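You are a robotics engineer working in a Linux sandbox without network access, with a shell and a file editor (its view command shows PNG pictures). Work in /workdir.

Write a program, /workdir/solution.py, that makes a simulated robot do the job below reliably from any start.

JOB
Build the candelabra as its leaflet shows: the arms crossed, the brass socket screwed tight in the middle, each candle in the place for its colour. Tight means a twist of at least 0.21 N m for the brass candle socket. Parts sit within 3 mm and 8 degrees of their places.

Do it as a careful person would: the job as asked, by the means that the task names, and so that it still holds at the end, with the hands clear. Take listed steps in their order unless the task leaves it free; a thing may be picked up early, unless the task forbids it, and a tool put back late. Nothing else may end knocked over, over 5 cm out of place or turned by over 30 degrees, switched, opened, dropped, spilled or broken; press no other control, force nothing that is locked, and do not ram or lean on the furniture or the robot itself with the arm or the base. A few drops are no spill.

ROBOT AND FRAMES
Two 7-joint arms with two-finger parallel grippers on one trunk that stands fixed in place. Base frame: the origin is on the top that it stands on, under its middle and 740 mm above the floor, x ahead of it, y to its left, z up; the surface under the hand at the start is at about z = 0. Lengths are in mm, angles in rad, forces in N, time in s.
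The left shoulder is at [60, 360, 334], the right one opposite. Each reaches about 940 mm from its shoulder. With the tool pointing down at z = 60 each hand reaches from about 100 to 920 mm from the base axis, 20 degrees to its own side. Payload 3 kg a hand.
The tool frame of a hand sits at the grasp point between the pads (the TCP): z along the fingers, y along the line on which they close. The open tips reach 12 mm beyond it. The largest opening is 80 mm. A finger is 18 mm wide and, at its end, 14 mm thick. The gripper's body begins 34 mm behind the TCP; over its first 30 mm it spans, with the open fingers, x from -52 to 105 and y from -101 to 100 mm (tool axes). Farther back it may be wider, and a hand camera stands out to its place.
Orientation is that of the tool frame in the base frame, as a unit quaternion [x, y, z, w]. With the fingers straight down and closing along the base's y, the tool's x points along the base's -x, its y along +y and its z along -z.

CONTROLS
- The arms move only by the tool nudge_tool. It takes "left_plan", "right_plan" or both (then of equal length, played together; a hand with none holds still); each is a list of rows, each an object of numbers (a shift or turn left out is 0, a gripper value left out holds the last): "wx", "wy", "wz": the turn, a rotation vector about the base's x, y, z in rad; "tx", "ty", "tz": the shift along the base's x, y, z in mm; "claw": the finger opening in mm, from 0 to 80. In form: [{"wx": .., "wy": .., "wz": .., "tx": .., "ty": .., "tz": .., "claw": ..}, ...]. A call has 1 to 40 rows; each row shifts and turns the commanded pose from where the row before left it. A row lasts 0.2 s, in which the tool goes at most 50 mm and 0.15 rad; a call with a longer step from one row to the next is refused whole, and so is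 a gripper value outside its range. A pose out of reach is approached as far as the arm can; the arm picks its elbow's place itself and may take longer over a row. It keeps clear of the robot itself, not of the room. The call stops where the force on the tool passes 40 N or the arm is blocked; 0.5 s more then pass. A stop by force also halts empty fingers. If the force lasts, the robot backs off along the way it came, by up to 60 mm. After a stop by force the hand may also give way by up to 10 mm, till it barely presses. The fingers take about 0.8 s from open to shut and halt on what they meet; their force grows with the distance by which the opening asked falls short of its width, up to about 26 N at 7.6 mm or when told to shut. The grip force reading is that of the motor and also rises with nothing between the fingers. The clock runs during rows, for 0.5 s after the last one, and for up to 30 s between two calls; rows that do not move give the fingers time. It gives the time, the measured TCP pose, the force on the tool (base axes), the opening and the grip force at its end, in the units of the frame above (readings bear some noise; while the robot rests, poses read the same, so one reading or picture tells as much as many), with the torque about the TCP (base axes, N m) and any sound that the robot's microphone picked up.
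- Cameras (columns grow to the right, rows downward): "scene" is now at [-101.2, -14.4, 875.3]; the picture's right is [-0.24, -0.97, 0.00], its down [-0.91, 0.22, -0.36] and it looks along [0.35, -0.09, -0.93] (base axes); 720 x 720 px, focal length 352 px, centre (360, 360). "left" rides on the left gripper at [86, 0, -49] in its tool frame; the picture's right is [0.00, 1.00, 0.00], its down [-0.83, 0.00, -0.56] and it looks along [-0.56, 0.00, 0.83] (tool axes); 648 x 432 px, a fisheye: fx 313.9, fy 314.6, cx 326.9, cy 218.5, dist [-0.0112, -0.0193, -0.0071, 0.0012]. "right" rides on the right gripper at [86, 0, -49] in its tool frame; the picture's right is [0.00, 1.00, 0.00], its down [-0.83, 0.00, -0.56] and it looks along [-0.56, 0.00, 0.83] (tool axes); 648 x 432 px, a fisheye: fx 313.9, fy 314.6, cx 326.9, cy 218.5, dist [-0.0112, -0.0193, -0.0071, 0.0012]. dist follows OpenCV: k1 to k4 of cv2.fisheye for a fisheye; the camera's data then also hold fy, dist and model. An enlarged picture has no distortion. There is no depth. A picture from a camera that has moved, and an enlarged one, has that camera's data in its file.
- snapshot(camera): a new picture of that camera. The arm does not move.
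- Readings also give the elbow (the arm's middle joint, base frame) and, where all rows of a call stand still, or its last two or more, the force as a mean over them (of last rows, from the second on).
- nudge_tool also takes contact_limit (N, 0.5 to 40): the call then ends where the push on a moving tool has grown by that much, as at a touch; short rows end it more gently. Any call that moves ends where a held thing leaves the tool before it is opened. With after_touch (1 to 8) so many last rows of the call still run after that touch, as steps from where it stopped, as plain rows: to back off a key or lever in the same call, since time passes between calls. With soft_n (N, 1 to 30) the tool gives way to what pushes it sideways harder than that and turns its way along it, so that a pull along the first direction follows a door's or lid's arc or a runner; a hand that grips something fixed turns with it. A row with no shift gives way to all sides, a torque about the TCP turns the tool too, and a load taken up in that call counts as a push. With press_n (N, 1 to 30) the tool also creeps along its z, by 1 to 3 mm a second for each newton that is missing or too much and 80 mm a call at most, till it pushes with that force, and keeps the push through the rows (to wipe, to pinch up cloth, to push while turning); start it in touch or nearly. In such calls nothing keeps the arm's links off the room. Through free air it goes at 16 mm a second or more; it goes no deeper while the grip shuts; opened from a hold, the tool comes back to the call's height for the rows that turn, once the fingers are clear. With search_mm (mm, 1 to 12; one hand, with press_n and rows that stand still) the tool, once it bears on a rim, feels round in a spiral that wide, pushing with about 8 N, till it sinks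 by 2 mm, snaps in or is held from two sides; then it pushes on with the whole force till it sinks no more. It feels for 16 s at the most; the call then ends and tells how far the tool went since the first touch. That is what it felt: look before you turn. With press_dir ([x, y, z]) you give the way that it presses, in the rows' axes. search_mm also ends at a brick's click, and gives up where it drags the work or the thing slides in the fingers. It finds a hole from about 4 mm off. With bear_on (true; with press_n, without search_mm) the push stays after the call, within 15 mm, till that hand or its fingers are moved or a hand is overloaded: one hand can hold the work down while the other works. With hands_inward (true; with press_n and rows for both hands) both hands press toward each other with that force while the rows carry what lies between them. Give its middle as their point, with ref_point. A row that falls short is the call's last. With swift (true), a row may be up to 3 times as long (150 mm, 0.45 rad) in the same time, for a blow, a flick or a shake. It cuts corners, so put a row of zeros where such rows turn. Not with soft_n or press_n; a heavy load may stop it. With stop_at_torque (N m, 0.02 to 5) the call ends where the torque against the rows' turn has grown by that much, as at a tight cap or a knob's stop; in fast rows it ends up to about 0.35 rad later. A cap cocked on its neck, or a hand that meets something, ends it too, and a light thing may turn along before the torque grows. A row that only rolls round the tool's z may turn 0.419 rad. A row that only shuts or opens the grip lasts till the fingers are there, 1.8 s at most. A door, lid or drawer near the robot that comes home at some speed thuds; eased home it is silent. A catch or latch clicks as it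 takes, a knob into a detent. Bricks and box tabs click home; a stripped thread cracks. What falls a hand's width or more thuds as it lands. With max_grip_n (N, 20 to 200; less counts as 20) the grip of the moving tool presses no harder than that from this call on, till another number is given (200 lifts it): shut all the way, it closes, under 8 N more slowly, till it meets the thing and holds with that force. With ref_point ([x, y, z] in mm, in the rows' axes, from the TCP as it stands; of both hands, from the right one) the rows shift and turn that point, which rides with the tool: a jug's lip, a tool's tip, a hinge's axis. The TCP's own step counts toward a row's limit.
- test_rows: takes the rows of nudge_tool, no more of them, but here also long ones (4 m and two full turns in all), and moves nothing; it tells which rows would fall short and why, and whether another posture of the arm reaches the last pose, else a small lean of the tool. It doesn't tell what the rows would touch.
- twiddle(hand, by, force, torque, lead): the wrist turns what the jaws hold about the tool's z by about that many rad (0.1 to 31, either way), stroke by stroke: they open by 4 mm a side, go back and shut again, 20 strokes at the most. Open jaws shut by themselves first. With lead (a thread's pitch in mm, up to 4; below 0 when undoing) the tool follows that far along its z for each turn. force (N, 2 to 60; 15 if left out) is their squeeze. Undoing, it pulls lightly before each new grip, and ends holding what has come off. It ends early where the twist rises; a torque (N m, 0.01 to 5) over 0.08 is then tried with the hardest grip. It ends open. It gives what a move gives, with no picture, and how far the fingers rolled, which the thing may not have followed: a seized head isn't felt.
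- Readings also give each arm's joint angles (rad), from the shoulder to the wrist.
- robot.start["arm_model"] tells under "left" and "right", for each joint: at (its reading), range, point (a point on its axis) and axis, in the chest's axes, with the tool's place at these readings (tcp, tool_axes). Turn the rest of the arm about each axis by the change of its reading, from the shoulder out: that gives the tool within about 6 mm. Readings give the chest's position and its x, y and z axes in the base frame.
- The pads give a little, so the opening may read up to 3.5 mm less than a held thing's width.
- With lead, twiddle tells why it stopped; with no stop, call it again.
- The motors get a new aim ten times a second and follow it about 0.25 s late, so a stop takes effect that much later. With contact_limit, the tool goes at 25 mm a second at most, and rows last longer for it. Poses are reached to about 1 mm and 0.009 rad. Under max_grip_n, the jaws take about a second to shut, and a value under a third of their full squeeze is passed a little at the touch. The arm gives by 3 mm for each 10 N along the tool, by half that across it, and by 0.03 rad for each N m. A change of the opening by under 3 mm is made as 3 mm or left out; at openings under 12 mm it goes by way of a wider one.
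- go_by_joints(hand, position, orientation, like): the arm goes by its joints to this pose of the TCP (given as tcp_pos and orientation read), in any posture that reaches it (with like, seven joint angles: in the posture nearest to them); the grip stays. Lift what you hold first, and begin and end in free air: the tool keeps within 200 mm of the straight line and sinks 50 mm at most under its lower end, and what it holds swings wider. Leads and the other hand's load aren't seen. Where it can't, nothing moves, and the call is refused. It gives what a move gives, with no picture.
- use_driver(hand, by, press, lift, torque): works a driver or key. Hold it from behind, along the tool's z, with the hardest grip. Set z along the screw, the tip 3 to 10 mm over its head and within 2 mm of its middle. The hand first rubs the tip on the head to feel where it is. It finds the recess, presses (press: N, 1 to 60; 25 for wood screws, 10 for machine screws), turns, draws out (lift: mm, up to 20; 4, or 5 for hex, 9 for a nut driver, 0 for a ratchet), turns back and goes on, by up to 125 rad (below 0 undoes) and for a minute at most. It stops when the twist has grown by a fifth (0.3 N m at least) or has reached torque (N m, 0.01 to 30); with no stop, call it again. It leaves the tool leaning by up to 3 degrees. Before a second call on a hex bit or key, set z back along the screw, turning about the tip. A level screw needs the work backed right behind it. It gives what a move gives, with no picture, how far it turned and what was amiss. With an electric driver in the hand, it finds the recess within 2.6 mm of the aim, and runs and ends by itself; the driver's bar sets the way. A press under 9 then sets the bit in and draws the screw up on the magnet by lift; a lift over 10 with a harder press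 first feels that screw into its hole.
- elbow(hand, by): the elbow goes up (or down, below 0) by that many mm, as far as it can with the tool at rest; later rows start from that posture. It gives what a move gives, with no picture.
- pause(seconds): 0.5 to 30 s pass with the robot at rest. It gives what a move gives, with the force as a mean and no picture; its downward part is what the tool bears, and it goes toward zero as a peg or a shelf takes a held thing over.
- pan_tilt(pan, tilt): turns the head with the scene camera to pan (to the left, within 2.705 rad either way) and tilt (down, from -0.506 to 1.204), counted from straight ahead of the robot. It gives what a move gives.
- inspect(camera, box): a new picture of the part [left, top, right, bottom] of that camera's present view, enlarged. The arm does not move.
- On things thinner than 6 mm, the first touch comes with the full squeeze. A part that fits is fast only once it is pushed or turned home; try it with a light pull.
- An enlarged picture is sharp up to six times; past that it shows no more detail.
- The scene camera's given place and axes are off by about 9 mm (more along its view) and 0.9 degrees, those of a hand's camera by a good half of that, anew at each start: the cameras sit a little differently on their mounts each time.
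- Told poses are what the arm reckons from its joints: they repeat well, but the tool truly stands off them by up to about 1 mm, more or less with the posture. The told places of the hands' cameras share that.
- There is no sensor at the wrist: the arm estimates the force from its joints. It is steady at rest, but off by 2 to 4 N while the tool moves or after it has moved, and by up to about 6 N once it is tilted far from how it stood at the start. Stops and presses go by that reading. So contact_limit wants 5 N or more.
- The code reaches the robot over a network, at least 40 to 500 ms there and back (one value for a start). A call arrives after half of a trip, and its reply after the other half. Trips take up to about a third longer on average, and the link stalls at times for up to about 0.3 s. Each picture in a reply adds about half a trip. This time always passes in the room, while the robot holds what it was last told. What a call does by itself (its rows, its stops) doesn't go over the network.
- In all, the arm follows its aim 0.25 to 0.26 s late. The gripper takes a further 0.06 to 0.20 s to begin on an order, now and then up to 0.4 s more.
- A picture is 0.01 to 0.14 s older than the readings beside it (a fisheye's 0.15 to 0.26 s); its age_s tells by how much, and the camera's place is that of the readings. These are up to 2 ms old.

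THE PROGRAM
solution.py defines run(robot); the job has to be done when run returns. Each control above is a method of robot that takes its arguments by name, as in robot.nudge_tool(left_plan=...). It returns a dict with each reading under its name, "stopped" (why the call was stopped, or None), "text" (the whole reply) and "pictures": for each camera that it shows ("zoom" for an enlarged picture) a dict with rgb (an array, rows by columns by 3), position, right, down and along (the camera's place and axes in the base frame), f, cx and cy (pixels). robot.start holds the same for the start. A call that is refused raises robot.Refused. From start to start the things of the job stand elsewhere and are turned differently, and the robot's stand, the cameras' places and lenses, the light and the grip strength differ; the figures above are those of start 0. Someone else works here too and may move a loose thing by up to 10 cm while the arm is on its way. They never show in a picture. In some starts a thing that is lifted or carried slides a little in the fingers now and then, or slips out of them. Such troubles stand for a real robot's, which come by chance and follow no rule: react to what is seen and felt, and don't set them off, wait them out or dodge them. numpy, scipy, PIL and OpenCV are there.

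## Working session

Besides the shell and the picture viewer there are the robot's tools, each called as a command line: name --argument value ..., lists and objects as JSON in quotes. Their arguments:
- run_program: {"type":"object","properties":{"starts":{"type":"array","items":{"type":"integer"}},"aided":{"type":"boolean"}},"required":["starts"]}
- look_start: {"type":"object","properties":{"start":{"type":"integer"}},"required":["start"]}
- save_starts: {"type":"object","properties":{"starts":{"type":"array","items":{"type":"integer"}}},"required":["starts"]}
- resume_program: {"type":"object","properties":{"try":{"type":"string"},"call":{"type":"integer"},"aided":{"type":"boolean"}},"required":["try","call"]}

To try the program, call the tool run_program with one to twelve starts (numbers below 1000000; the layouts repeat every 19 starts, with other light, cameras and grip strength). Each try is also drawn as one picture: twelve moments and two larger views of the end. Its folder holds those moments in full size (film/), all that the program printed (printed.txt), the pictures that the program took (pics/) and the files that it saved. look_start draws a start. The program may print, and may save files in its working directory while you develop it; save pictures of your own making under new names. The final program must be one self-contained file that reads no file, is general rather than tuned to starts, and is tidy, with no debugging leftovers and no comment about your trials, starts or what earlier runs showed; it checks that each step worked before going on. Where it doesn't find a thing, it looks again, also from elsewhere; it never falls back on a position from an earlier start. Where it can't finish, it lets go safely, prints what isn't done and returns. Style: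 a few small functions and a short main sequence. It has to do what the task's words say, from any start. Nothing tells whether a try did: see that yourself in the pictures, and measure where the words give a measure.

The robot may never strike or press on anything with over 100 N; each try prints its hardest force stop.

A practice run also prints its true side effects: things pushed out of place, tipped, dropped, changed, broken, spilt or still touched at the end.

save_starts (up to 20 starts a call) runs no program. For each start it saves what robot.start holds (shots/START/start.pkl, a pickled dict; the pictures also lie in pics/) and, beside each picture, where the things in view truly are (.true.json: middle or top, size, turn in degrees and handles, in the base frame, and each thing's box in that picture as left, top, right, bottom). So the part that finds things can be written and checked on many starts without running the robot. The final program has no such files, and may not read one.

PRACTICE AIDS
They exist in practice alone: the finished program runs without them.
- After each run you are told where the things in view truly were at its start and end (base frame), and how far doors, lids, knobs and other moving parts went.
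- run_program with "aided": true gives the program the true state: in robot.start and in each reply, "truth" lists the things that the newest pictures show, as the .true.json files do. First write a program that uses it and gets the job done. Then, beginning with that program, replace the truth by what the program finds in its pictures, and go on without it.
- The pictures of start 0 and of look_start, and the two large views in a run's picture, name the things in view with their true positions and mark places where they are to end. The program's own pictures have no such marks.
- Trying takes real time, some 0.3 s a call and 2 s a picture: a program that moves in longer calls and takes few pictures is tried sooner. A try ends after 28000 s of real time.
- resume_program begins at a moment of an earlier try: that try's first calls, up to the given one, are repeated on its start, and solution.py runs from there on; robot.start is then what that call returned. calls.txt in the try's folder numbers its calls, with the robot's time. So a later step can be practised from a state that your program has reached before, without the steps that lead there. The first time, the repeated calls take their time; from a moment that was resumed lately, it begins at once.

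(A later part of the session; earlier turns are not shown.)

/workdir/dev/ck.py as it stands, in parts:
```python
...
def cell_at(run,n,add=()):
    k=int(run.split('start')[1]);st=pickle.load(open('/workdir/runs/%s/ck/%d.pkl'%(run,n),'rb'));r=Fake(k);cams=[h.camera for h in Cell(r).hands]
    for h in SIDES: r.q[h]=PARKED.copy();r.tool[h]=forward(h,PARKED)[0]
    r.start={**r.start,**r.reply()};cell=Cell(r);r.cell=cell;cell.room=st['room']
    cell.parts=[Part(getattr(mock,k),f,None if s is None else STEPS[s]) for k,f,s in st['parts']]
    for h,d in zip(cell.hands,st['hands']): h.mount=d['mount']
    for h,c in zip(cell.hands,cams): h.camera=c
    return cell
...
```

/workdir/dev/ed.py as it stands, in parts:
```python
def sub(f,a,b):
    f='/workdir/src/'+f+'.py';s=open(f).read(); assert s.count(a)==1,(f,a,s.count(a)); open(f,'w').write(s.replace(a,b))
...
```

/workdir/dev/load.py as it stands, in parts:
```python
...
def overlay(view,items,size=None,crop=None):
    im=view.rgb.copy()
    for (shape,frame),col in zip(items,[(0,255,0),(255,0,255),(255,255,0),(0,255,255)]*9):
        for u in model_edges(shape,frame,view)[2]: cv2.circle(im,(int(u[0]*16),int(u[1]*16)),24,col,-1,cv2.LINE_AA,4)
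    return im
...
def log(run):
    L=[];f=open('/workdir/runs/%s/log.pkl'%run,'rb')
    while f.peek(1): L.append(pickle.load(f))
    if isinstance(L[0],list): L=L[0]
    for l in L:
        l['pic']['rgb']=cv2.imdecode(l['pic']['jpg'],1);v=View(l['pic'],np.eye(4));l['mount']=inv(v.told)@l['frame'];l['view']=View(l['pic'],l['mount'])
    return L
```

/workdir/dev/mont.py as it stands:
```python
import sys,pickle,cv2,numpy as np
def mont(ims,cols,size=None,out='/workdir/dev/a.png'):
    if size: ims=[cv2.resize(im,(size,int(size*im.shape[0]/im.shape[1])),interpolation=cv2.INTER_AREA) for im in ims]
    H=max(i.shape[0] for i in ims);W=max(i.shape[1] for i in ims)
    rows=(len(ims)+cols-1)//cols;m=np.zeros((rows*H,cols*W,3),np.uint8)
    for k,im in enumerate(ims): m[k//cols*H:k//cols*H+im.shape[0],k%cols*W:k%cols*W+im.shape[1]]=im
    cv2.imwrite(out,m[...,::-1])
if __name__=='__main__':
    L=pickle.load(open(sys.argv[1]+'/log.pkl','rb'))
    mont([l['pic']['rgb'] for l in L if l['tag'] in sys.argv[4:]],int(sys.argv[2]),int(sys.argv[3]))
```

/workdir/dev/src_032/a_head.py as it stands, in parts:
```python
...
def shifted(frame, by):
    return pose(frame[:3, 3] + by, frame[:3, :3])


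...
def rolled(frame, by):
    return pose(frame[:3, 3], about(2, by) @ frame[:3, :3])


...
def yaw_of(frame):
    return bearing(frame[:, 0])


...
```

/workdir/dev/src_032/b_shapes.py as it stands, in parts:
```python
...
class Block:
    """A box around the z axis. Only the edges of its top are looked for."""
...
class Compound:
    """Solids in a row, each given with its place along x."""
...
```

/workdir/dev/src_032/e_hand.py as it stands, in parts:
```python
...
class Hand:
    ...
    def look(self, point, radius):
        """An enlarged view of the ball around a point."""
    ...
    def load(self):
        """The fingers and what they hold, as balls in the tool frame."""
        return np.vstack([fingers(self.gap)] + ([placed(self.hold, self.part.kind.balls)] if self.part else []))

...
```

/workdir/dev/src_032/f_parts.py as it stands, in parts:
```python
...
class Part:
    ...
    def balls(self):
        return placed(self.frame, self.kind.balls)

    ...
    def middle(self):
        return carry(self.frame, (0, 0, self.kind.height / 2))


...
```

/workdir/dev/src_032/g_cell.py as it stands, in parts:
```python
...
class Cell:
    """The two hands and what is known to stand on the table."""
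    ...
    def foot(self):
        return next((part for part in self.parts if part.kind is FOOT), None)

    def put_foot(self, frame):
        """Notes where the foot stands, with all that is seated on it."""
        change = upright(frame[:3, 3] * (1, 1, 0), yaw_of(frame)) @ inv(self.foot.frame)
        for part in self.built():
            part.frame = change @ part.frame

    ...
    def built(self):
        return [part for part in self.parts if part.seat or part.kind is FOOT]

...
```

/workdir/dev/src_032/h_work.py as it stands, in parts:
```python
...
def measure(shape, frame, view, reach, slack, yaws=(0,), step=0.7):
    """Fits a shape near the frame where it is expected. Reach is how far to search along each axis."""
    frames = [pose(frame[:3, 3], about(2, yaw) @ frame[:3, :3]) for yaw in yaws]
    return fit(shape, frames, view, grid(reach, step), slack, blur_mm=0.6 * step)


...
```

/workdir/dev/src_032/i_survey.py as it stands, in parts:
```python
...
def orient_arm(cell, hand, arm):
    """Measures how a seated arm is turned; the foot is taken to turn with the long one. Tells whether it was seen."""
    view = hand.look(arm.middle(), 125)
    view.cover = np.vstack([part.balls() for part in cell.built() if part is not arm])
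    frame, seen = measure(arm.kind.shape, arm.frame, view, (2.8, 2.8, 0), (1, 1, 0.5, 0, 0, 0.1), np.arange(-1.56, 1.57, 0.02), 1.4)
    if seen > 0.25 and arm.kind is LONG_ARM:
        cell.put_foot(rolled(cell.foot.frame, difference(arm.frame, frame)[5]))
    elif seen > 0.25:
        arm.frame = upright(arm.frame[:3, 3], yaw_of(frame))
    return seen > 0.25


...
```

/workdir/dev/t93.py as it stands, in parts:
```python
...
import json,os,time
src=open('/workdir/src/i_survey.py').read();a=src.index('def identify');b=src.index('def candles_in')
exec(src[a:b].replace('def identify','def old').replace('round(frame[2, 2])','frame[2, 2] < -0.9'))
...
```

```bash
cd /workdir; cat src/b_shapes.py src/c_vision.py src/f_parts.py
```

```text
# ---------------------------------------------------------------- shapes of the parts

def ring(radius, z):
    """Points and tangents of a level circle."""
    angle = np.linspace(0, 2 * np.pi, int(np.clip(4 * radius, 24, 60)), endpoint=False)
    c, s = np.cos(angle), np.sin(angle)
    return np.c_[radius * c, radius * s, z + 0 * c], np.c_[-s, c, 0 * c]


def line(start, end):
    count = int(np.clip(norm(end - start), 8, 30))
    return np.linspace(start, end, count + 4)[2:-2], np.tile(unit(end - start), (count, 1))


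def joined(edges):
    return tuple(map(np.vstack, zip(*edges)))


class Turned:
    """A round solid. Outside and bore are profiles of (radius, height); rims are its sharp circles, seen from above or below."""

    def __init__(self, outside, rims, bore=((0, 0),), rims_below=None):
        self.outside, self.bore = np.array(outside, float).T, np.array(bore, float).T
        self.rims = joined([ring(*rim) for rim in rims])
        self.rims_below = joined([ring(*rim) for rim in rims_below]) if rims_below else self.rims

    def holds(self, points):
        radius, z = norm(points[..., :2], axis=-1), points[..., 2]
        outer = np.interp(z, *self.outside[::-1], left=0, right=0)
        return (radius < outer - 0.15) & (radius > np.interp(z, *self.bore[::-1]) - 0.01)

    def edges(self, eye):
        """The rims, and the outline where the lines of sight graze the solid."""
        z = np.linspace(*self.outside[1, [0, -1]], 26)[1:-1]
        below, radius, above = (np.interp(z + dz, *self.outside[::-1]) for dz in (-0.01, 0, 0.01))
        slope = (above - below) / 0.02
        cosine = (radius + slope * (eye[2] - z)) / max(norm(eye[:2]), 1e-6)
        z, radius, slope, cosine = (np.tile(v[abs(cosine) < 1], 2) for v in (z, radius, slope, cosine))
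        angle = np.arctan2(eye[1], eye[0]) + np.arccos(cosine) * np.repeat([1, -1], len(z) // 2)
        points = np.c_[radius * np.cos(angle), radius * np.sin(angle), z]
        tangents = unit(np.cross(np.c_[np.cos(angle), np.sin(angle), -slope], eye - points))
        return joined([self.rims if eye[2] > 0 else self.rims_below, (points, tangents)])


class Block:
    """A box around the z axis. Only the edges of its top are looked for."""

    def __init__(self, length, width, bottom, top):
        self.low, self.high = np.array([-length / 2, -width / 2, bottom]), np.array([length / 2, width / 2, top])
        corners = self.high * np.array([(1, 1, 1), (-1, 1, 1), (-1, -1, 1), (1, -1, 1)])
        self.lines = joined(map(line, corners, np.roll(corners, 1, 0)))

    def holds(self, points):
        return ((points > self.low + 0.05) & (points < self.high - 0.05)).all(-1)

    def edges(self, eye):
        return self.lines


class Sheet:
    """A leaning sheet that stands on the y axis. Its bottom edge and the lower part of its sides are looked for."""

    def __init__(self, width, slant):
        left = np.array([0, width / 2, 0])
        self.lines = joined([line(left, 0 * left), line(-left, 0 * left), line(left, left + slant / 2), line(-left, slant / 2 - left)])

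    def holds(self, points):
        return np.zeros(points.shape[:-1], bool)

    def edges(self, eye):
        return self.lines


class Compound:
    """Solids in a row, each given with its place along x."""

    def __init__(self, *pieces):
        self.pieces = [(solid, np.array([x, 0, 0])) for solid, x in pieces]

    def holds(self, points):
        return np.any([solid.holds(points - at) for solid, at in self.pieces], 0)

    def edges(self, eye):
        found = [(solid.edges(eye - at), at) for solid, at in self.pieces]
        return joined([(points + at, tangents) for (points, tangents), at in found])


def socket_shape(cup, mouth):
    return Turned([(11.5, 0), (11.5, 3), (8, 6), (8, 11), (cup - 0.9, 15), (cup, 19), (cup, 36.3), (cup + 1, 38.5), (cup + 1, 40)],
                  [(11.5, 0), (11.5, 3), (8, 6), (4.2, 0), (cup - 0.9, 15), (cup + 1, 40), (mouth, 40)],
                  [(4.2, 0), (4.2, 14), (0, 14.1), (0, 18), (mouth - 1, 18.1), (mouth - 1, 38), (mouth, 40)])


def bead_shape(face, belly, height):
    z = np.linspace(0, height, 13)
    radius = np.sqrt(belly ** 2 - (belly ** 2 - face ** 2) * (2 * z / height - 1) ** 2)
    return Turned(np.c_[radius, z], product((face, 6.33), (0, height)), [(6.33, 0)])


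def arm_shape(reach):
    return Compound((HUB, 0), (Block(9.7, 9.7, 5, 9), 0), (Block(2 * reach, 10.6, 0, 8.3), 0), (ARM_END, reach), (ARM_END, -reach))


BASE = Turned([(54.7, 0), (54.7, 5.7), (46, 11), (44.2, 13.6), (20, 22), (14, 26), (15, 29.5)], [(54.7, 5.7), (44.25, 13.6), (15, 29.5)])
SKIRT = Turned(BASE.outside.T, [(54.7, 5.7), (44.25, 13.6)])
THREAD = Turned([(3.98, 120), (3.98, 132.3), (3, 134)], [(3, 134)])
HUB = Turned([(13.96, 0), (13.96, 9)], [(13.96, 0), (13.96, 9)])
PIN = Turned([(3.96, 3), (3.96, 14.3), (2.8, 16)], [(2.8, 16)])
ARM_END = Turned([(12, 0), (12, 8.2), (11.3, 9), (3.96, 9.01), (3.96, 23.3), (2.8, 25)], [(11.9, 0), (11.55, 8.6), (2.8, 25)])
DISH = Turned([(12, 0), (22.4, 1), (22.9, 1.8), (22.9, 9)], [(22.92, 9), (21.57, 9), (4.54, 3)],
              [(4.5, 0), (4.5, 3), (21.6, 3.5), (21.6, 9)], [(22.4, 1), (4.54, 0)])
RING = Turned([(11.9, 0), (11.9, 11.5), (11.45, 12)], [(11.87, 0.2), (11.44, 12), (6.81, 12)], [(6.4, 11.5), (6.81, 12)])
TAPER = Compound((Turned([(10.28, 0), (10.28, 77.9)], [(10.28, 0)]), 0), (Turned([(10.28, 77.9), (3.34, 90)], [(3.34, 90)]), 0),
                 (Turned([(0.63, 90), (0.63, 97.9)], [(0.63, 97.9)]), 0))
STEM = Compound((Block(8.82, 8.82, 29.5, 119.5), 0), (THREAD, 0))
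SLANT = np.array([160, 0, 277])
LEAFLET = Sheet(425, SLANT)
# ---------------------------------------------------------------- fitting shapes to pictures

class View:
    """A picture with its camera; mount is the camera's true pose in its told one."""

    def __init__(self, picture, mount):
        axes = np.column_stack([picture['right'], picture['down'], picture['along']])
        self.told = pose(picture['position'], Rotation.from_matrix(axes).as_matrix())
        self.frame = self.told @ mount
        self.eye = self.frame[:3, 3]
        self.rgb = picture['rgb']
        self.focus = np.array([picture['f'], picture.get('fy', picture['f'])])
        self.centre = np.array([picture['cx'], picture['cy']])
        self.fisheye = picture['dist'] if picture.get('model') == 'fisheye' else None
        self.blurs = {}
        self.cover = np.zeros((0, 4))

    def bent(self, angle):
        """Distance from the picture's centre, in focal lengths, of a ray at this angle."""
        if self.fisheye is None:
            return np.tan(np.minimum(angle, 1.5))
        return angle * (1 + sum(k * angle ** (2 * n + 2) for n, k in enumerate(self.fisheye)))

    def project(self, points):
        local = (points - self.eye) @ self.frame[:3, :3]
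        if self.fisheye is None:
            return self.centre + self.focus * local[..., :2] / np.maximum(local[..., 2:], 1)
        angle = np.arctan2(norm(local[..., :2], axis=-1, keepdims=True), local[..., 2:])
        return self.centre + self.focus * unit(local[..., :2]) * self.bent(np.minimum(angle, 1.35))

    def rays(self, pixels):
        flat = (pixels - self.centre) / self.focus
        angles = np.linspace(0, 1.35, 2000)
        angle = np.interp(norm(flat, axis=-1, keepdims=True), self.bent(angles), angles)
        return np.concatenate([unit(flat) * np.sin(angle), np.cos(angle)], -1) @ self.frame[:3, :3].T

    def on_level(self, pixels, z):
        rays = self.rays(pixels)
        return self.eye + rays * (z - self.eye[2]) / np.minimum(rays[..., 2:], -0.02)

    def shows(self, pixels):
        return ((pixels > 2) & (pixels < np.array(self.rgb.shape[1::-1]) - 3)).all(-1)

    def covered(self, points):
        """Marks the points that lie in or behind a ball of the cover."""
        rays, centres = unit(points - self.eye), self.cover[:, :3] - self.eye
        depth = np.clip(rays @ centres.T, 0, norm(points - self.eye, axis=1, keepdims=True))
        return (norm(depth[..., None] * rays[:, None] - centres, axis=2) < self.cover[:, 3]).any(1)

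    def pixels_per_mm(self, point):
        return self.focus[0] / norm(point - self.eye)

    def edge_map(self, blur):
        """The structure tensor (xx, xy, yy) of the colours, scaled to the height of a step."""
        blur = round(max(blur, 0.8), 1)
        if blur not in self.blurs:
            smooth = cv2.GaussianBlur(self.rgb.astype(np.float32), (0, 0), blur) * (1.25 * np.hypot(blur, 0.8))
            dx, dy = (cv2.Sobel(smooth, -1, a, 1 - a, ksize=1) for a in (1, 0))
            self.blurs[blur] = np.dstack([(a * b).mean(2) for a, b in ((dx, dx), (dx, dy), (dy, dy))])
        return self.blurs[blur]

    def contrast(self, pixels, normals, blur):
        """Height of the step in colour across the normals, less that along them."""
        maps = pixels.astype(np.float32)
        xx, xy, yy = cv2.split(cv2.remap(self.edge_map(blur), maps, None, cv2.INTER_LINEAR))
        nx, ny = normals[..., 0], normals[..., 1]
        across = np.maximum(xx * nx * nx + 2 * xy * nx * ny + yy * ny * ny, 0)
        return np.maximum(np.sqrt(across) - 1.5 * np.sqrt(np.maximum(xx + yy - across, 0)), 0)


def model_edges(shape, frame, view):
    """The shape's edges that the view shows: points, tangents, pixels and normals in the picture."""
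    eye = carry(inv(frame), view.eye)
    points, tangents = shape.edges(eye)
    hidden = shape.holds(points[:, None] + np.geomspace(0.6, 90, 24)[:, None] * unit(eye - points)[:, None]).any(1)
    points, tangents = carry(frame, points[~hidden]), tangents[~hidden] @ frame[:3, :3].T
    pixels = view.project(points)
    along = unit(view.project(points + 0.01 * tangents) - pixels)
    keep = view.shows(pixels) & ~view.covered(points)
    return points[keep], tangents[keep], pixels[keep], along[keep, ::-1] * (1, -1)


def likely_poses(shape, frames, view, offsets, blur_mm, count):
    """The few shifted frames whose edges fall best on edges of the picture."""
    peaks = []
    for frame in frames:
        points, _, _, normals = model_edges(shape, frame, view)
        if len(points) < 12:
            continue
        every = slice(None, None, len(points) // 120 + 1)
        blur = blur_mm * view.pixels_per_mm(frame[:3, 3])
        contrast = np.vstack([view.contrast(view.project(points[every] + some[:, None]), normals[every], blur)
                              for some in np.array_split(offsets, len(offsets) // 4000 + 1)])
        score = (contrast / (contrast + 15)).mean(1)
        for _ in range(count):
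            best = score.argmax()
            peaks.append((score[best], shifted(frame, offsets[best])))
            score[norm(offsets - offsets[best], axis=1) <= 3 * blur_mm] = -1
    return [frame for score, frame in sorted(peaks, key=lambda peak: -peak[0])[:count] if score > 0]


def edge_residuals(shape, frame, view, window):
    """For each model edge: its distance from the nearest strong edge, and how a move changes that."""
    points, tangents, pixels, normals = model_edges(shape, frame, view)
    if not len(points):
        return np.zeros(0), np.zeros((0, 6))
    scale = view.pixels_per_mm(frame[:3, 3])
    width = max(window * scale, 2)
    steps = np.linspace(-width, width, 25)
    contrast = view.contrast(pixels[:, None] + steps[:, None] * normals[:, None], normals[:, None], 0.12 * scale)
    before, here, after = contrast[:, :-2], contrast[:, 1:-1], contrast[:, 2:]
    merit = np.sqrt(here) * np.exp(-(steps[1:-1] / width) ** 2) * ((here >= before) & (here >= after) & (here > 6))
    pick = np.arange(len(points)), merit.argmax(1)
    bend = np.minimum(before - 2 * here + after, -1e-6)[pick]
    found = steps[pick[1] + 1] + (steps[1] - steps[0]) * np.clip(0.5 * (before - after)[pick] / bend, -1, 1)
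    planes = unit(np.cross(view.rays(pixels + found[:, None] * normals), tangents))
    distance = np.where(merit[pick] > 0, ((points - view.eye) * planes).sum(1), 99)
    return distance, np.hstack([planes, np.cross(points - frame[:3, 3], planes)])


def refine(shape, frame, views, slack, axes=np.eye(3), coarse=()):
    """Moves the frame till its edges fit. Slack tells how far it may shift along and turn about the axes."""
    freedom = np.kron(np.eye(2), axes) * slack
    grain = max(1.0, 4 / min(view.pixels_per_mm(frame[:3, 3]) for view in views))
    moved, weight = np.zeros(6), np.zeros(1)
    for window in grain * np.array([*coarse, 0.9, 0.7, 0.5, 0.4, 0.4]):
        distance, slope = map(np.concatenate, zip(*(edge_residuals(shape, frame, v, window) for v in views)))
        if len(distance) < 12:
            return frame, 0.0
        slope, step = slope @ freedom, np.zeros(6)
        for _ in range(3):
            weight = 1 / (1 + ((distance + slope @ step) / (0.4 * window)) ** 2) ** 2
            trust = weight / 0.3 ** 2
            step = -np.linalg.solve((slope.T * trust) @ slope + np.eye(6), slope.T @ (trust * distance) + moved)
        moved += step
        change = freedom @ step
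        frame = pose(frame[:3, 3] + change[:3], turn(change[3:]) @ frame[:3, :3])
    return frame, weight.mean()


def fit(shape, frames, view, offsets, slack, axes=np.eye(3), blur_mm=0.4, coarse=()):
    """Searches the offsets from the frames for the shape. Gives its pose and the share of its edges seen."""
    found = [refine(shape, frame, [view], slack, axes, coarse) for frame in likely_poses(shape, frames, view, offsets, blur_mm, 3)]
    return max(found, key=lambda result: result[1], default=(frames[0], 0.0))


# ---------------------------------------------------------------- the parts and the leaflet's steps

@dataclass(eq=False)
class Kind:
    name: str
    shape: object
    balls: np.ndarray
    height: float
    width: float        # between the fingers
    grip: float         # height on the part of the pads' middle
    tint: tuple         # shares of red, green and blue
    keyed: bool = False
    ends: tuple = ()    # where a long part can be held besides

    def length(self):
        return np.ptp(self.balls[:, :3], axis=0).max() + self.width


@dataclass(eq=False)
class Part:
    kind: Kind
    frame: np.ndarray
    seat: object = None
    vetted: bool = False    # known to stay in easy reach

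    def balls(self):
        return placed(self.frame, self.kind.balls)

    def lies(self):
        return bool(lean_of(self.frame) > 0.6)

    def on_side(self):
        return bool(0.6 < lean_of(self.frame) < 2.6)

    def stubby(self):
        """Tells whether it lies and fits between the fingers lengthwise too."""
        return self.on_side() and not self.kind.ends

    def hooks(self):
        return self.kind is PAN and not self.lies()

    def opening(self):
        return np.hypot(self.kind.width, self.kind.height * self.stubby()) + 16

    def middle(self):
        return carry(self.frame, (0, 0, self.kind.height / 2))


@dataclass(eq=False)
class Seat:
    """A part's place in the frame of the foot, and the peg or cup that takes it."""
    kind: Kind
    place: np.ndarray
    peg: object
    level: float        # height of the place over the peg's origin
    entry: float        # height of the peg's top over the place
    drop: float = 0.0   # how far the part has to slide by itself, since the peg would meet the palm
    thread: float = 0.0  # how far it has to be screwed down
    arm: object = None  # the seat of the arm that carries this one


SILVER, BRASS, WOOD = (0.34, 0.33, 0.33), (0.44, 0.365, 0.195), (0.48, 0.29, 0.23)


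def post(low, high, radius, count):
    return chain((0, 0, low), (0, 0, high), radius, count)


def arm_kind(name, reach):
    ends = [(x, 0, z, radius) for x in (-reach, reach) for z, radius in ((4, 13), (19, 6))]
    balls = np.vstack([chain((-reach, 0, 4), (reach, 0, 4), 7, reach // 6), ends, [(0, 0, 2, 14)]])
    return Kind(name, arm_shape(reach), balls, 9, 28, 11, SILVER, True, ((-reach, 0, 4), (reach, 0, 4)))


def candle_kind(colour, tint):
    return Kind(colour + ' candle', TAPER, post(8, 86, 11, 8), 90, 21, 67, tint, ends=((0, 0, 15), (0, 0, 67)))


FOOT = Kind('foot', Compound((BASE, 0), (STEM, 0)),
            np.vstack([post(35, 128, 6.5, 13), [(0, 0, 5, 26)], np.insert(ring(38, 0)[0][::6], 3, 19, 1)]), 134, 9, 106, SILVER, True)
LONG_BEAD = Kind('long bead', bead_shape(10.55, 12.95, 34), post(10, 24, 14, 3), 34, 26, 21, WOOD)
ROUND_BEAD = Kind('round bead', bead_shape(10.12, 16.41, 26), post(13, 13, 17, 1), 26, 33, 15, WOOD)
ARMS = LONG_ARM, SHORT_ARM = arm_kind('long arm', 100), arm_kind('short arm', 68)
COLLAR = Kind('brass collar', RING, post(6, 6, 13.5, 1), 12, 24, 11, BRASS)
PAN = Kind('drip pan', DISH, np.insert(ring(15, 3)[0][::8], 3, 10, 1), 9, 46, 11, SILVER)
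BRASS_SOCKET = Kind('brass socket', socket_shape(15, 11.85), post(10, 29, 17, 3), 40, 30, 26, BRASS)
SILVER_SOCKET = Kind('silver socket', socket_shape(13.75, 11.85), post(10, 29, 16, 3), 40, 27.5, 26, SILVER)
CANDLES = RED, CREAM, ORANGE = (candle_kind('red', (0.6, 0.2, 0.2)), candle_kind('cream', (0.36, 0.34, 0.3)),
                                candle_kind('orange', (0.58, 0.29, 0.13)))
RACK = Kind('rack', Block(230, 48, 0, 26), np.vstack([chain((-104, y, 13), (104, y, 13), 16, 13) for y in (-12, 12)]), 26, 48, 13, (0.4, 0.33, 0.27), True)


def rests(kind):
    """The poses about the origin in which a kind of part can rest on the table."""
    rolls = [(0, 0)] + [(np.pi / 2, kind.width / 2)] * (kind not in (FOOT, RACK))
    rolls += [(np.pi, kind.height)] * (kind in (PAN, BRASS_SOCKET, SILVER_SOCKET)) + [(2.18, 16.6)] * (kind in ARMS)
    return [pose((0, np.sin(roll) * kind.height / 2, level), about(0, roll)) for roll, level in rolls]


def leaflet_steps():
    """The seats in the leaflet's order. The long arm lies along x and the short one along y."""
    steps, z, palm = [], 29.9, 33
    for kind in (LONG_BEAD, LONG_ARM, ROUND_BEAD, SHORT_ARM, COLLAR, PAN, BRASS_SOCKET):
        place = upright((0, 0, z), np.pi / 2 * (kind is SHORT_ARM))
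        drop = max(FOOT.height - z - kind.grip - palm, 0)
        steps.append(Seat(kind, place, FOOT.shape, z, FOOT.height - z, drop, 5 * (kind is BRASS_SOCKET)))
        z += 3 if kind is PAN else kind.height
    ends = [(arm, arm.place @ pose((x, 0, 0))) for arm, reach in ((steps[1], 100), (steps[3], 68)) for x in (reach, -reach)]
    steps += [Seat(PAN, raised(end, 9), ARM_END, 9, 16, arm=arm) for arm, end in ends]
    steps += [Seat(SILVER_SOCKET, raised(end, 12), Compound((DISH, 0), (PIN, 0)), 3, 13, arm=arm) for arm, end in ends]
    cups = [(RED, steps[6]), (CREAM, steps[-2]), (CREAM, steps[-1]), (ORANGE, steps[-4]), (ORANGE, steps[-3])]
    return steps + [Seat(kind, raised(cup.place, 18), cup.kind.shape, 18, 22, arm=cup.arm) for kind, cup in cups]


STEPS = leaflet_steps()
KINDS = list(dict.fromkeys([FOOT, RACK] + [seat.kind for seat in STEPS]))
```

```bash
cd /workdir/dev; ls ../runs/032_start44/ov | awk -F_ '$1>=916 && $1<=965' | sort -n | head -30; ls ../runs/032_start44/ck; ./w 032_start44 960 1130 170 | grep -E "fit (orient|measure_peg)|refine|PRINT|FILL" | head -40
```

```text
0916_185.jpg
0920_186.jpg
0924_187.jpg
0928_188.jpg
0932_189.jpg
0933_190.jpg
0937_191.jpg
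0938_192.jpg
0943_193.jpg
0944_194.jpg
0948_195.jpg
0952_196.jpg
0953_197.jpg
0965_198.jpg
1020.pkl
1111.pkl
122.pkl
136.pkl
295.pkl
395.pkl
411.pkl
545.pkl
944.pkl
views395.pk
999 fit measure_peg peg [313.49 -126.28 108.27] yaw 2.230 moved [2.24 9.69 0.37] seen 0.64
1002 refine measure_peg peg [313.52 -126.44 107.67] yaw 2.230 lean 0.001 moved [0.02 -0.16 -0.6] seen 0.40
1007 FILL 15 red candle
1020 PRINT Setback: the red candle slipped out of the fingers
1029 fit orient_arm LONG_ARM [266.85 -81.37 63.92] yaw 0.665 moved [3.03 -1.9 0.02] seen 0.27
1030 fit orient_arm SHORT_ARM [264.03 -79.82 98.86] yaw 2.369 moved [0.21 -0.34 -0.04] seen 0.56
1030 FILL 15 red candle
1089 fit measure_peg BRASS_SOCKET [264.44 -79.05 122.65] yaw 0.685 moved [0.61 0.43 -0.25] seen 0.75
1092 refine measure_peg BRASS_SOCKET [264.52 -79.09 122.47] yaw 0.685 lean 0.001 moved [0.08 -0.04 -0.18] seen 0.63
1097 FILL 16 cream candle
1111 PRINT Setback: the cream candle slipped out of the fingers
1120 fit orient_arm LONG_ARM [263.75 -79.13 63.99] yaw 0.781 moved [0.03 0.31 0.09] seen 0.54
1121 fit orient_arm SHORT_ARM [266.6 -76.54 98.91] yaw 2.494 moved [2.88 2.9 0.01] seen 0.48
1121 FILL 16 cream candle
```

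```bash
cd /workdir/dev; python - <<'E'
import cv2,glob
from mont import mont
F=['0920_186','0928_188','0937_191','0938_192','0952_196','0953_197']
mont([cv2.imread('/workdir/runs/032_start44/ov/%s.jpg'%f)[...,::-1] for f in F],3,520)
E
grep -n "def \|^class" wrap.py | head -60
```

```text
9:def say(*a):
12:class Robot:
13:    def __init__(s,robot): s.r=robot;s.start=robot.start;s.Refused=robot.Refused
14:    def __getattr__(s,name):
15:        def call(**k):
40:def vinit(s,p,m): init(s,p,m);s.n=p.get('n',0);s.picture=p
42:def draw(view,shape,frame,name):
47:def describe(T): return '%s yaw %.3f lean %.3f'%(T[:3,3],G['yaw_of'](T),G['lean_of'](T))
48:def keep(tag,view,**k):
51:class Capped(Exception): pass
53:def guarded(main):
54:    def run(robot):
59:def trace():
62:    def caller():
66:    def fit(shape,frames,view,*a,**k):
71:    def refine(shape,frame,views,*a,**k):
79:def _identify(cell,hand,overview,blob,kinds,hidden,f=G['identify']):
84:def _print(*a):
91:def checkpoint(cell,tag=''):
97:def restore(robot,run,n):
107:def traced(name,text):
109:    def g(*a,**k):
114:def _rc(cell,f=G['recover']):
120:def _mr(cell,f=G['make_room']):
124:def _re(cell,foot,f=G['rehearse']):
127:def _lump(cell,f=G['lumps']):
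```

View /workdir/dev/a.png

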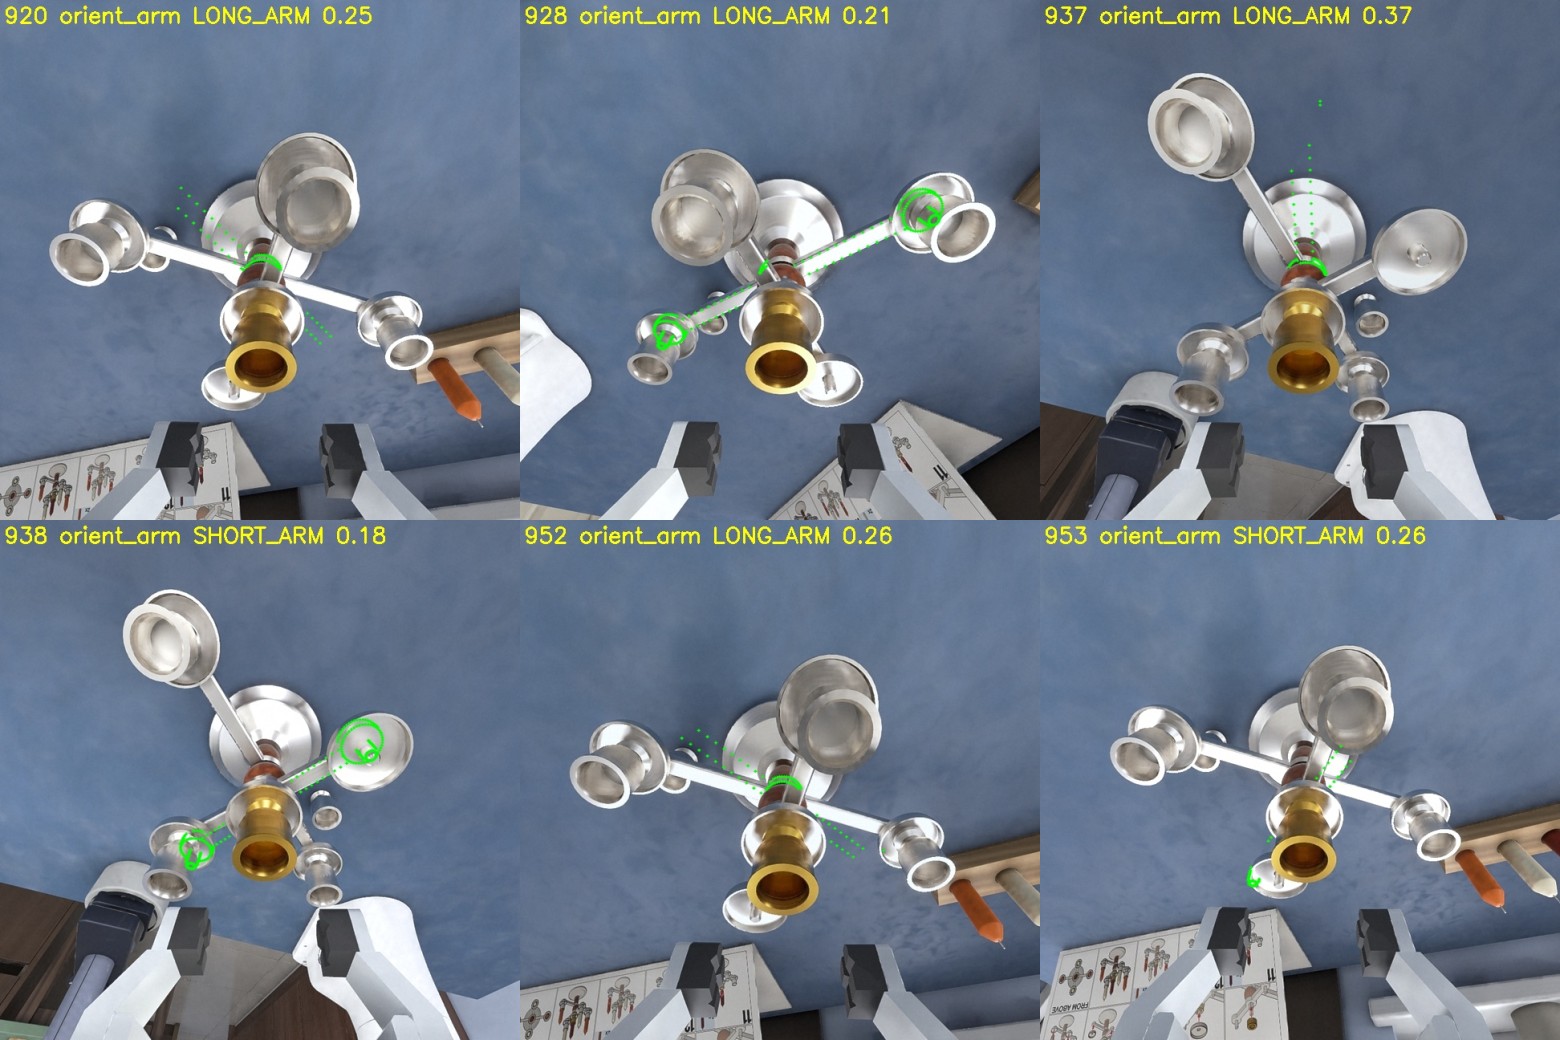

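```bash
cd /workdir/dev; cat ed.py; cat load.py; python - <<'E'
from ed import *
sub('b_shapes','''    """Solids in a row, each given with its place along x."""

    def __init__(self, *pieces):
        self.pieces = [(solid, np.array([x, 0, 0])) for solid, x in pieces]
''','''    """Solids, each given with its shift."""

    def __init__(self, *pieces):
        self.pieces = [(solid, np.zeros(3) + shift) for solid, shift in pieces]
''')
sub('b_shapes','''    return Compound((HUB, 0), (Block(9.7, 9.7, 5, 9), 0), (Block(2 * reach, 10.6, 0, 8.3), 0), (ARM_END, reach), (ARM_END, -reach))
''','''    ends = [(ARM_END, (x, 0, 0)) for x in (reach, -reach)]
    return Compound((HUB, 0), (Block(9.7, 9.7, 5, 9), 0), (Block(2 * reach, 10.6, 0, 8.3), 0), *ends)
''')
sub('i_survey','''    """Measures how a seated arm is turned; the foot is taken to turn with the long one. Tells whether it was seen."""
    view = hand.look(arm.middle(), 125)
    view.cover = np.vstack([part.balls() for part in cell.built() if part is not arm])
    frame, seen = measure(arm.kind.shape, arm.frame,''','''    """Measures how a seated arm with its load is turned; the foot is taken to turn with the long one. Tells whether it was seen."""
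    branch = [arm] + [part for part in cell.parts if part.seat and part.seat.arm is arm.seat]
    shape = Compound(*((part.kind.shape, (inv(arm.seat.place) @ part.seat.place)[:3, 3]) for part in branch))
    view = hand.look(arm.middle(), 125)
    view.cover = np.vstack([part.balls() for part in cell.built() if part not in branch])
    frame, seen = measure(shape, arm.frame,''')
E
grep -n "Compound(" ../src/*.py | cut -c1-170; ls ../runs/032_start44/pics | grep -E "^9[2-5]" | sort -n | head -30; grep -c orient_arm ../runs/03[12]_start*/log.txt
```

```text
def sub(f,a,b):
    f='/workdir/src/'+f+'.py';s=open(f).read(); assert s.count(a)==1,(f,a,s.count(a)); open(f,'w').write(s.replace(a,b))
def cut(f,a,b,new):
    f='/workdir/src/'+f+'.py';s=open(f).read(); i=s.index(a); j=s.index(b,i) if b else len(s); open(f,'w').write(s[:i]+new+s[j:])
import glob,sys,pickle,numpy as np,cv2,types
sys.path.insert(0,'/workdir/dev')
from mont import mont
np.set_printoptions(suppress=True,precision=2,linewidth=170)
for f in sorted(glob.glob('/workdir/src/*.py')): exec(compile(open(f).read(),f,'exec'),globals())
def overlay(view,items,size=None,crop=None):
    im=view.rgb.copy()
    for (shape,frame),col in zip(items,[(0,255,0),(255,0,255),(255,255,0),(0,255,255)]*9):
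        for u in model_edges(shape,frame,view)[2]: cv2.circle(im,(int(u[0]*16),int(u[1]*16)),24,col,-1,cv2.LINE_AA,4)
    return im
def mountof(m): return pose(m[:3],turn(m[3:]))
def log(run):
    L=[];f=open('/workdir/runs/%s/log.pkl'%run,'rb')
    while f.peek(1): L.append(pickle.load(f))
    if isinstance(L[0],list): L=L[0]
    for l in L:
        l['pic']['rgb']=cv2.imdecode(l['pic']['jpg'],1);v=View(l['pic'],np.eye(4));l['mount']=inv(v.told)@l['frame'];l['view']=View(l['pic'],l['mount'])
    return L
../src/b_shapes.py:102:    return Compound((HUB, 0), (Block(9.7, 9.7, 5, 9), 0), (Block(2 * reach, 10.6, 0, 8.3), 0), *ends)
../src/b_shapes.py:114:TAPER = Compound((Turned([(10.28, 0), (10.28, 77.9)], [(10.28, 0)]), 0), (Turned([(10.28, 77.9), (3.34, 90)], [(3.34, 90)]), 0),
../src/b_shapes.py:116:STEM = Compound((Block(8.82, 8.82, 29.5, 119.5), 0), (THREAD, 0))
../src/f_parts.py:79:FOOT = Kind('foot', Compound((BASE, 0), (STEM, 0)),
../src/f_parts.py:110:    steps += [Seat(SILVER_SOCKET, raised(end, 12), Compound((DISH, 0), (PIN, 0)), 3, 13, arm=arm) for arm, end in ends]
../src/i_survey.py:246:    shape = Compound(*((part.kind.shape, (inv(arm.seat.place) @ part.seat.place)[:3, 3]) for part in branch))
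../src/j_calibrate.py:30:            found, seen = fit_foot(Compound((BASE, 0), (THREAD, 0)), foot.frame, view)
921_zoom.json
921_zoom.png
923_zoom.json
923_zoom.png
924_zoom.json
924_zoom.png
929_zoom.json
929_zoom.png
940_zoom.json
940_zoom.png
948_zoom.json
948_zoom.png
950_zoom.json
950_zoom.png
951_zoom.json
951_zoom.png
957_zoom.json
957_zoom.png
../runs/031_start29/log.txt:19
../runs/031_start31/log.txt:16
../runs/031_start33/log.txt:12
../runs/031_start35/log.txt:33
../runs/031_start40/log.txt:8
../runs/031_start41/log.txt:28
../runs/031_start42/log.txt:24
../runs/031_start43/log.txt:6
../runs/031_start44/log.txt:25
../runs/031_start45/log.txt:6
../runs/032_start35/log.txt:37
../runs/032_start41/log.txt:4
../runs/032_start42/log.txt:6
../runs/032_start44/log.txt:19
```

```bash
cd /workdir/dev; sed -n 12,106p wrap.py | cut -c1-230; sed -n 915,925p ../runs/032_start44/calls.txt | cut -c1-200; cat ../runs/032_start44/pics/921_zoom.json | cut -c1-500; ls ../runs/032_start44/pics/*.png | wc -l
```

```text
class Robot:
    def __init__(s,robot): s.r=robot;s.start=robot.start;s.Refused=robot.Refused
    def __getattr__(s,name):
        def call(**k):
            if S.t>S.cap: raise Capped()
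            side=k.get('hand') or next((h for h in('left','right') if h+'_plan' in k),None) or getattr(s,'last')
            s.__dict__['last']=side
            d={a:(np.round(b,2).tolist() if isinstance(b,(list,float)) else b) for a,b in k.items() if not a.endswith('_plan') and a not in('hand','orientation','like')}
            if side and side+'_plan' in k:
                P=k[side+'_plan'];d['rows']=len(P);d['by']=np.array([sum(r.get(c,0) for r in P) for c in('tx','ty','tz','wx','wy','wz')])
                if any('claw' in r for r in P): d['claw']=[round(r['claw'],1) for r in P if 'claw' in r][-1]
            try: r=getattr(s.r,name)(**k)
            except s.r.Refused as e: S.n+=1;say(name,side,d,'REFUSED',e);raise
            S.n+=1;S.t=r.get('time',S.t)
            for p in (r.get('pictures') or {}).values(): p['n']=S.n
            extra=[l for l in r['text'].split('\n') if l and not l.startswith(('left_','right_','chest','head','time','left joints allow','right joints allow'))]
            if name=='test_rows':
                if 'no clear posture' in r['text']: say('oracle no',side[0],d['by'])
                return r
            extra=[l for l in extra if not (r['stopped'] and l in str(r['stopped']))]
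            if name in('inspect','snapshot') or name=='pause' and k['seconds']<1: return r
            if 'time' in r and side: say(name[:5],side[0],' '.join('%s=%s'%kv for kv in d.items()),'->',r[side+'_tcp_pos'],'F',r[side+'_ft_force'],'T',r[side+'_wrist_torque'],'gap',r[side+'_finger_gap'],r[side+'_finger_force'],
                ('q %s'%np.array(r[side+'_joint angles'])) if name in('go_by_joints','twiddle') else '',('STOPPED '+str(r['stopped']).replace('the force on the tool changed by as much as was asked; the commanded pose now lies on t
            else: say(name,side,d,' / '.join(extra)[:300])
            return r
        return call
    last=None
V=G['View'];init=V.__init__
def vinit(s,p,m): init(s,p,m);s.n=p.get('n',0);s.picture=p
V.__init__=vinit
def draw(view,shape,frame,name):
    im=view.rgb.copy()
    for u in G['model_edges'](shape,frame,view)[2]: cv2.circle(im,(int(u[0]*16),int(u[1]*16)),20,(0,255,0),-1,cv2.LINE_AA,4)
    cv2.putText(im,'%d %s'%(view.n,name),(5,28),0,.9,(255,255,0),2);os.makedirs('ov',exist_ok=True);S.views+=1
    cv2.imwrite('ov/%04d_%d.jpg'%(view.n,S.views),im[...,::-1])
def describe(T): return '%s yaw %.3f lean %.3f'%(T[:3,3],G['yaw_of'](T),G['lean_of'](T))
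def keep(tag,view,**k):
    p={a:b for a,b in view.picture.items() if a!='rgb'};p['jpg']=cv2.imencode('.jpg',view.rgb,[1,95,cv2.IMWRITE_JPEG_SAMPLING_FACTOR,cv2.IMWRITE_JPEG_SAMPLING_FACTOR_444])[1]
    with open('log.pkl','ab') as f: pickle.dump(dict(tag=tag,pic=p,frame=view.frame,cover=view.cover,**k),f)
class Capped(Exception): pass
S.cap=2200;S.setbacks=0
def guarded(main):
    def run(robot):
        try: main(Robot(robot))
        except Exception: say(traceback.format_exc());print(traceback.format_exc()[-150:])
        finally: print('sim %d setbacks %d'%(S.t,S.setbacks));say('real',round(time.time()-S.t0),'cpu',round(time.process_time()))
    return run
def trace():
    fit0,refine0=G['fit'],G['refine'];depth=[0]
    names={id(v.shape):k for k,v in G.items() if isinstance(v,G['Kind'])}
    def caller():
        f=sys._getframe(2)
        while f.f_code.co_name in('measure','<listcomp>','<genexpr>'): f=f.f_back
        return f.f_code.co_name
    def fit(shape,frames,view,*a,**k):
        depth[0]+=1;T,s=fit0(shape,frames,view,*a,**k);depth[0]-=1;c=caller();name=names.get(id(shape),'peg');S.best=max(S.best,s) if c=='identify' else 0
        if c not in QUIET:
            say('   fit',c,name,'pic',view.n,describe(T),'moved',T[:3,3]-frames[0][:3,3],'seen %.2f'%s);draw(view,shape,T,'%s %s %.2f'%(c,name,s));keep(c,view,name=name,T=T,guess=frames[0],seen=s)
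        return T,s
    def refine(shape,frame,views,*a,**k):
        T,s=refine0(shape,frame,views,*a,**k)
        if not depth[0]:
            c=caller();name=names.get(id(shape),'peg')
            if c not in QUIET: say('   refine',c,name,describe(T),'moved',T[:3,3]-frame[:3,3],'seen %.2f'%s);draw(views[-1],shape,T,'%s %s %.2f'%(c,name,s));keep(c+'_near',views[-1],name=name,T=T,guess=frame,seen=s)
        return T,s
    G['fit'],G['refine']=fit,refine
QUIET={'identify'}
def _identify(cell,hand,overview,blob,kinds,hidden,f=G['identify']):
    p=f(cell,hand,overview,blob,kinds,hidden)
    say('   blob',overview.on_level(G['box_centre'](blob),15)[:2],hidden,p and (p.kind.name,describe(p.frame),'%.2f'%S.best));S.best=0;return p
G['identify']=_identify;S.best=0
import builtins
def _print(*a):
    say('PRINT',*a)
    if a[0].startswith('Setback'): S.setbacks+=1
    else: builtins.print(' '.join(map(str,a))[:110])
G['print']=_print
trace()

def checkpoint(cell,tag=''):
    os.makedirs('ck',exist_ok=True);names={v:k for k,v in G.items() if isinstance(v,G['Kind'])}
    st=dict(n=S.n,tag=tag,room=cell.room,parts=[(names[p.kind],p.frame,G['STEPS'].index(p.seat) if p.seat else None) for p in cell.parts if p.kind in names],
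      hands=[dict(mount=h.mount,aim=h.aim,lens=h.lens,camera=h.camera,hold=h.hold,part=None if h.part is None else cell.parts.index(h.part)) for h in cell.hands])
    for h in st['hands']: h['lens']={**h['lens'],'rgb':np.broadcast_to(np.uint8(0),(432,648,3))[:,:,:0].copy()}
    pickle.dump(st,open('ck/%d.pkl'%S.n,'wb'));say('CHECKPOINT',S.n,tag)
def restore(robot,run,n):
    st=pickle.load(open(glob.glob('/workdir/runs/%s*/ck/%d.pkl'%(run,n))[0],'rb'));S.n=st['n']
    start=dict(robot.start)
    if 'left_tcp_pos' not in start: start=robot.r.pause(seconds=.5);S.n+=1
    robot.start={**start,'pictures':{s:h['lens'] for s,h in zip(G['SIDES'],st['hands'])}}
    cell=G['Cell'](robot);cell.room=st['room'];cell.parts=[G['Part'](G[k],f,None if s is None else G['STEPS'][s]) for k,f,s in st['parts']]
    for h,d in zip(cell.hands,st['hands']):
        h.__dict__.update(d);h.part=None if d['part'] is None else cell.parts[d['part']]
    return cell

915 1302.2 s go_by_joints
916 1303.4 s pause
917 1303.5 s inspect
918 1304.8 s test_rows
919 1307.9 s go_by_joints
920 1309.1 s pause
921 1309.2 s inspect
922 1310.4 s test_rows
923 1312.4 s go_by_joints
924 1313.6 s pause
925 1313.8 s inspect
{"position": [255.0, -262.6, 242.5], "right": [-0.9793, -0.2021, 0.0019], "down": [-0.1656, 0.8074, 0.5664], "along": [-0.116, 0.5543, -0.8242], "f": 1433.2, "cx": 330.9, "cy": 463.1, "age_s": 0.218}
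288
```

```bash
cd /workdir/dev; cat > t108.py <<'E'
from load import *
import time,os
class H:
    def __init__(s,v): s.v=v
    def look(s,*a): return s.v
_m=measure
def measure(shape,frame,view,*a):
    global OUT
    r=_m(shape,frame,view,*a);OUT=(shape,)+r;return r
ims=[]
for run in sys.argv[2:]:
    cks=sorted(int(f[:-4]) for f in os.listdir('/workdir/runs/%s/ck'%run));L=[l for l in log(run) if l['tag']=='orient_arm'];print('==',run)
    for l in L:
        n=l['pic']['n'];c=max(c for c in cks if c<=n)
        if n-c>16 and not (run=='032_start44' and n>915): continue
        if run=='032_start44' and 915<n<945: c=944
        st=pickle.load(open('/workdir/runs/%s/ck/%d.pkl'%(run,c),'rb'));cell=Cell.__new__(Cell);cell.parts=[Part(globals()[k],f,None if s is None else STEPS[s]) for k,f,s in st['parts']]
        arm=[p for p in cell.parts if p.kind is globals()[l['name']]][0];seated=sum(p.seat is not None for p in cell.parts)
        if seated<8: continue
        cell.put_foot(shifted(cell.foot.frame,(l['guess']-arm.frame)[:3,3]));prior=yaw_of(arm.frame)
        cell.put_foot(rolled(cell.foot.frame,float(sys.argv[1])))
        t=time.time();orient_arm(cell,H(l['view']),arm)
        print(n,seated,l['name'][:5],'prior %.3f old %.3f %.2f  new %.3f %.2f  off %s %.1fs'%(prior,yaw_of(l['T']),l['seen'],yaw_of(OUT[1]),OUT[2],(OUT[1]-l['guess'])[:2,3].round(1),time.time()-t))
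        if run=='032_start44': ims.append(overlay(l['view'],[OUT[:2]]))
if ims: mont(ims[:12],4,390)
E
(OMP_NUM_THREADS=1 timeout 200 python t108.py 0 032_start44 032_start42 > o0.txt 2>&1) & OMP_NUM_THREADS=1 timeout 200 python t108.py 0 032_start35 031_start29 > o1.txt 2>&1; wait; cat o0.txt o1.txt
```

```text
Traceback (most recent call last):
  File "/workdir/dev/t108.py", line 12, in <module>
    cks=sorted(int(f[:-4]) for f in os.listdir('/workdir/runs/%s/ck'%run));L=[l for l in log(run) if l['tag']=='orient_arm'];print('==',run)
  File "/workdir/dev/t108.py", line 12, in <genexpr>
    cks=sorted(int(f[:-4]) for f in os.listdir('/workdir/runs/%s/ck'%run));L=[l for l in log(run) if l['tag']=='orient_arm'];print('==',run)
               ~~~^^^^^^^^
ValueError: invalid literal for int() with base 10: 'views39'
Traceback (most recent call last):
  File "/workdir/dev/t108.py", line 12, in <module>
    cks=sorted(int(f[:-4]) for f in os.listdir('/workdir/runs/%s/ck'%run));L=[l for l in log(run) if l['tag']=='orient_arm'];print('==',run)
  File "/workdir/dev/t108.py", line 12, in <genexpr>
    cks=sorted(int(f[:-4]) for f in os.listdir('/workdir/runs/%s/ck'%run));L=[l for l in log(run) if l['tag']=='orient_arm'];print('==',run)
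               ~~~^^^^^^^^
ValueError: invalid literal for int() with base 10: 'views194'
```

```bash
cd /workdir/dev; sed -i "s#ck'%run));L#ck'%run) if f[0]!='v');L#" t108.py
(OMP_NUM_THREADS=1 timeout 200 python t108.py 0 032_start44 032_start42 > o0.txt 2>&1) & OMP_NUM_THREADS=1 timeout 200 python t108.py 0 032_start35 031_start29 > o1.txt 2>&1; wait; cat o0.txt o1.txt
```

```text
== 032_start44
Traceback (most recent call last):
  File "/workdir/dev/t108.py", line 23, in <module>
    print(n,seated,l['name'][:5],'prior %.3f old %.3f %.2f  new %.3f %.2f  off %s %.1fs'%(prior,yaw_of(l['T']),l['seen'],yaw_of(OUT[1]),OUT[2],(OUT[1]-l['guess'])[:2,3].round(1),time.time()-t))
                                                                                                                                ^^^
NameError: name 'OUT' is not defined
== 032_start35
Traceback (most recent call last):
  File "/workdir/dev/t108.py", line 23, in <module>
    print(n,seated,l['name'][:5],'prior %.3f old %.3f %.2f  new %.3f %.2f  off %s %.1fs'%(prior,yaw_of(l['T']),l['seen'],yaw_of(OUT[1]),OUT[2],(OUT[1]-l['guess'])[:2,3].round(1),time.time()-t))
                                                                                                                                ^^^
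NameError: name 'OUT' is not defined
```

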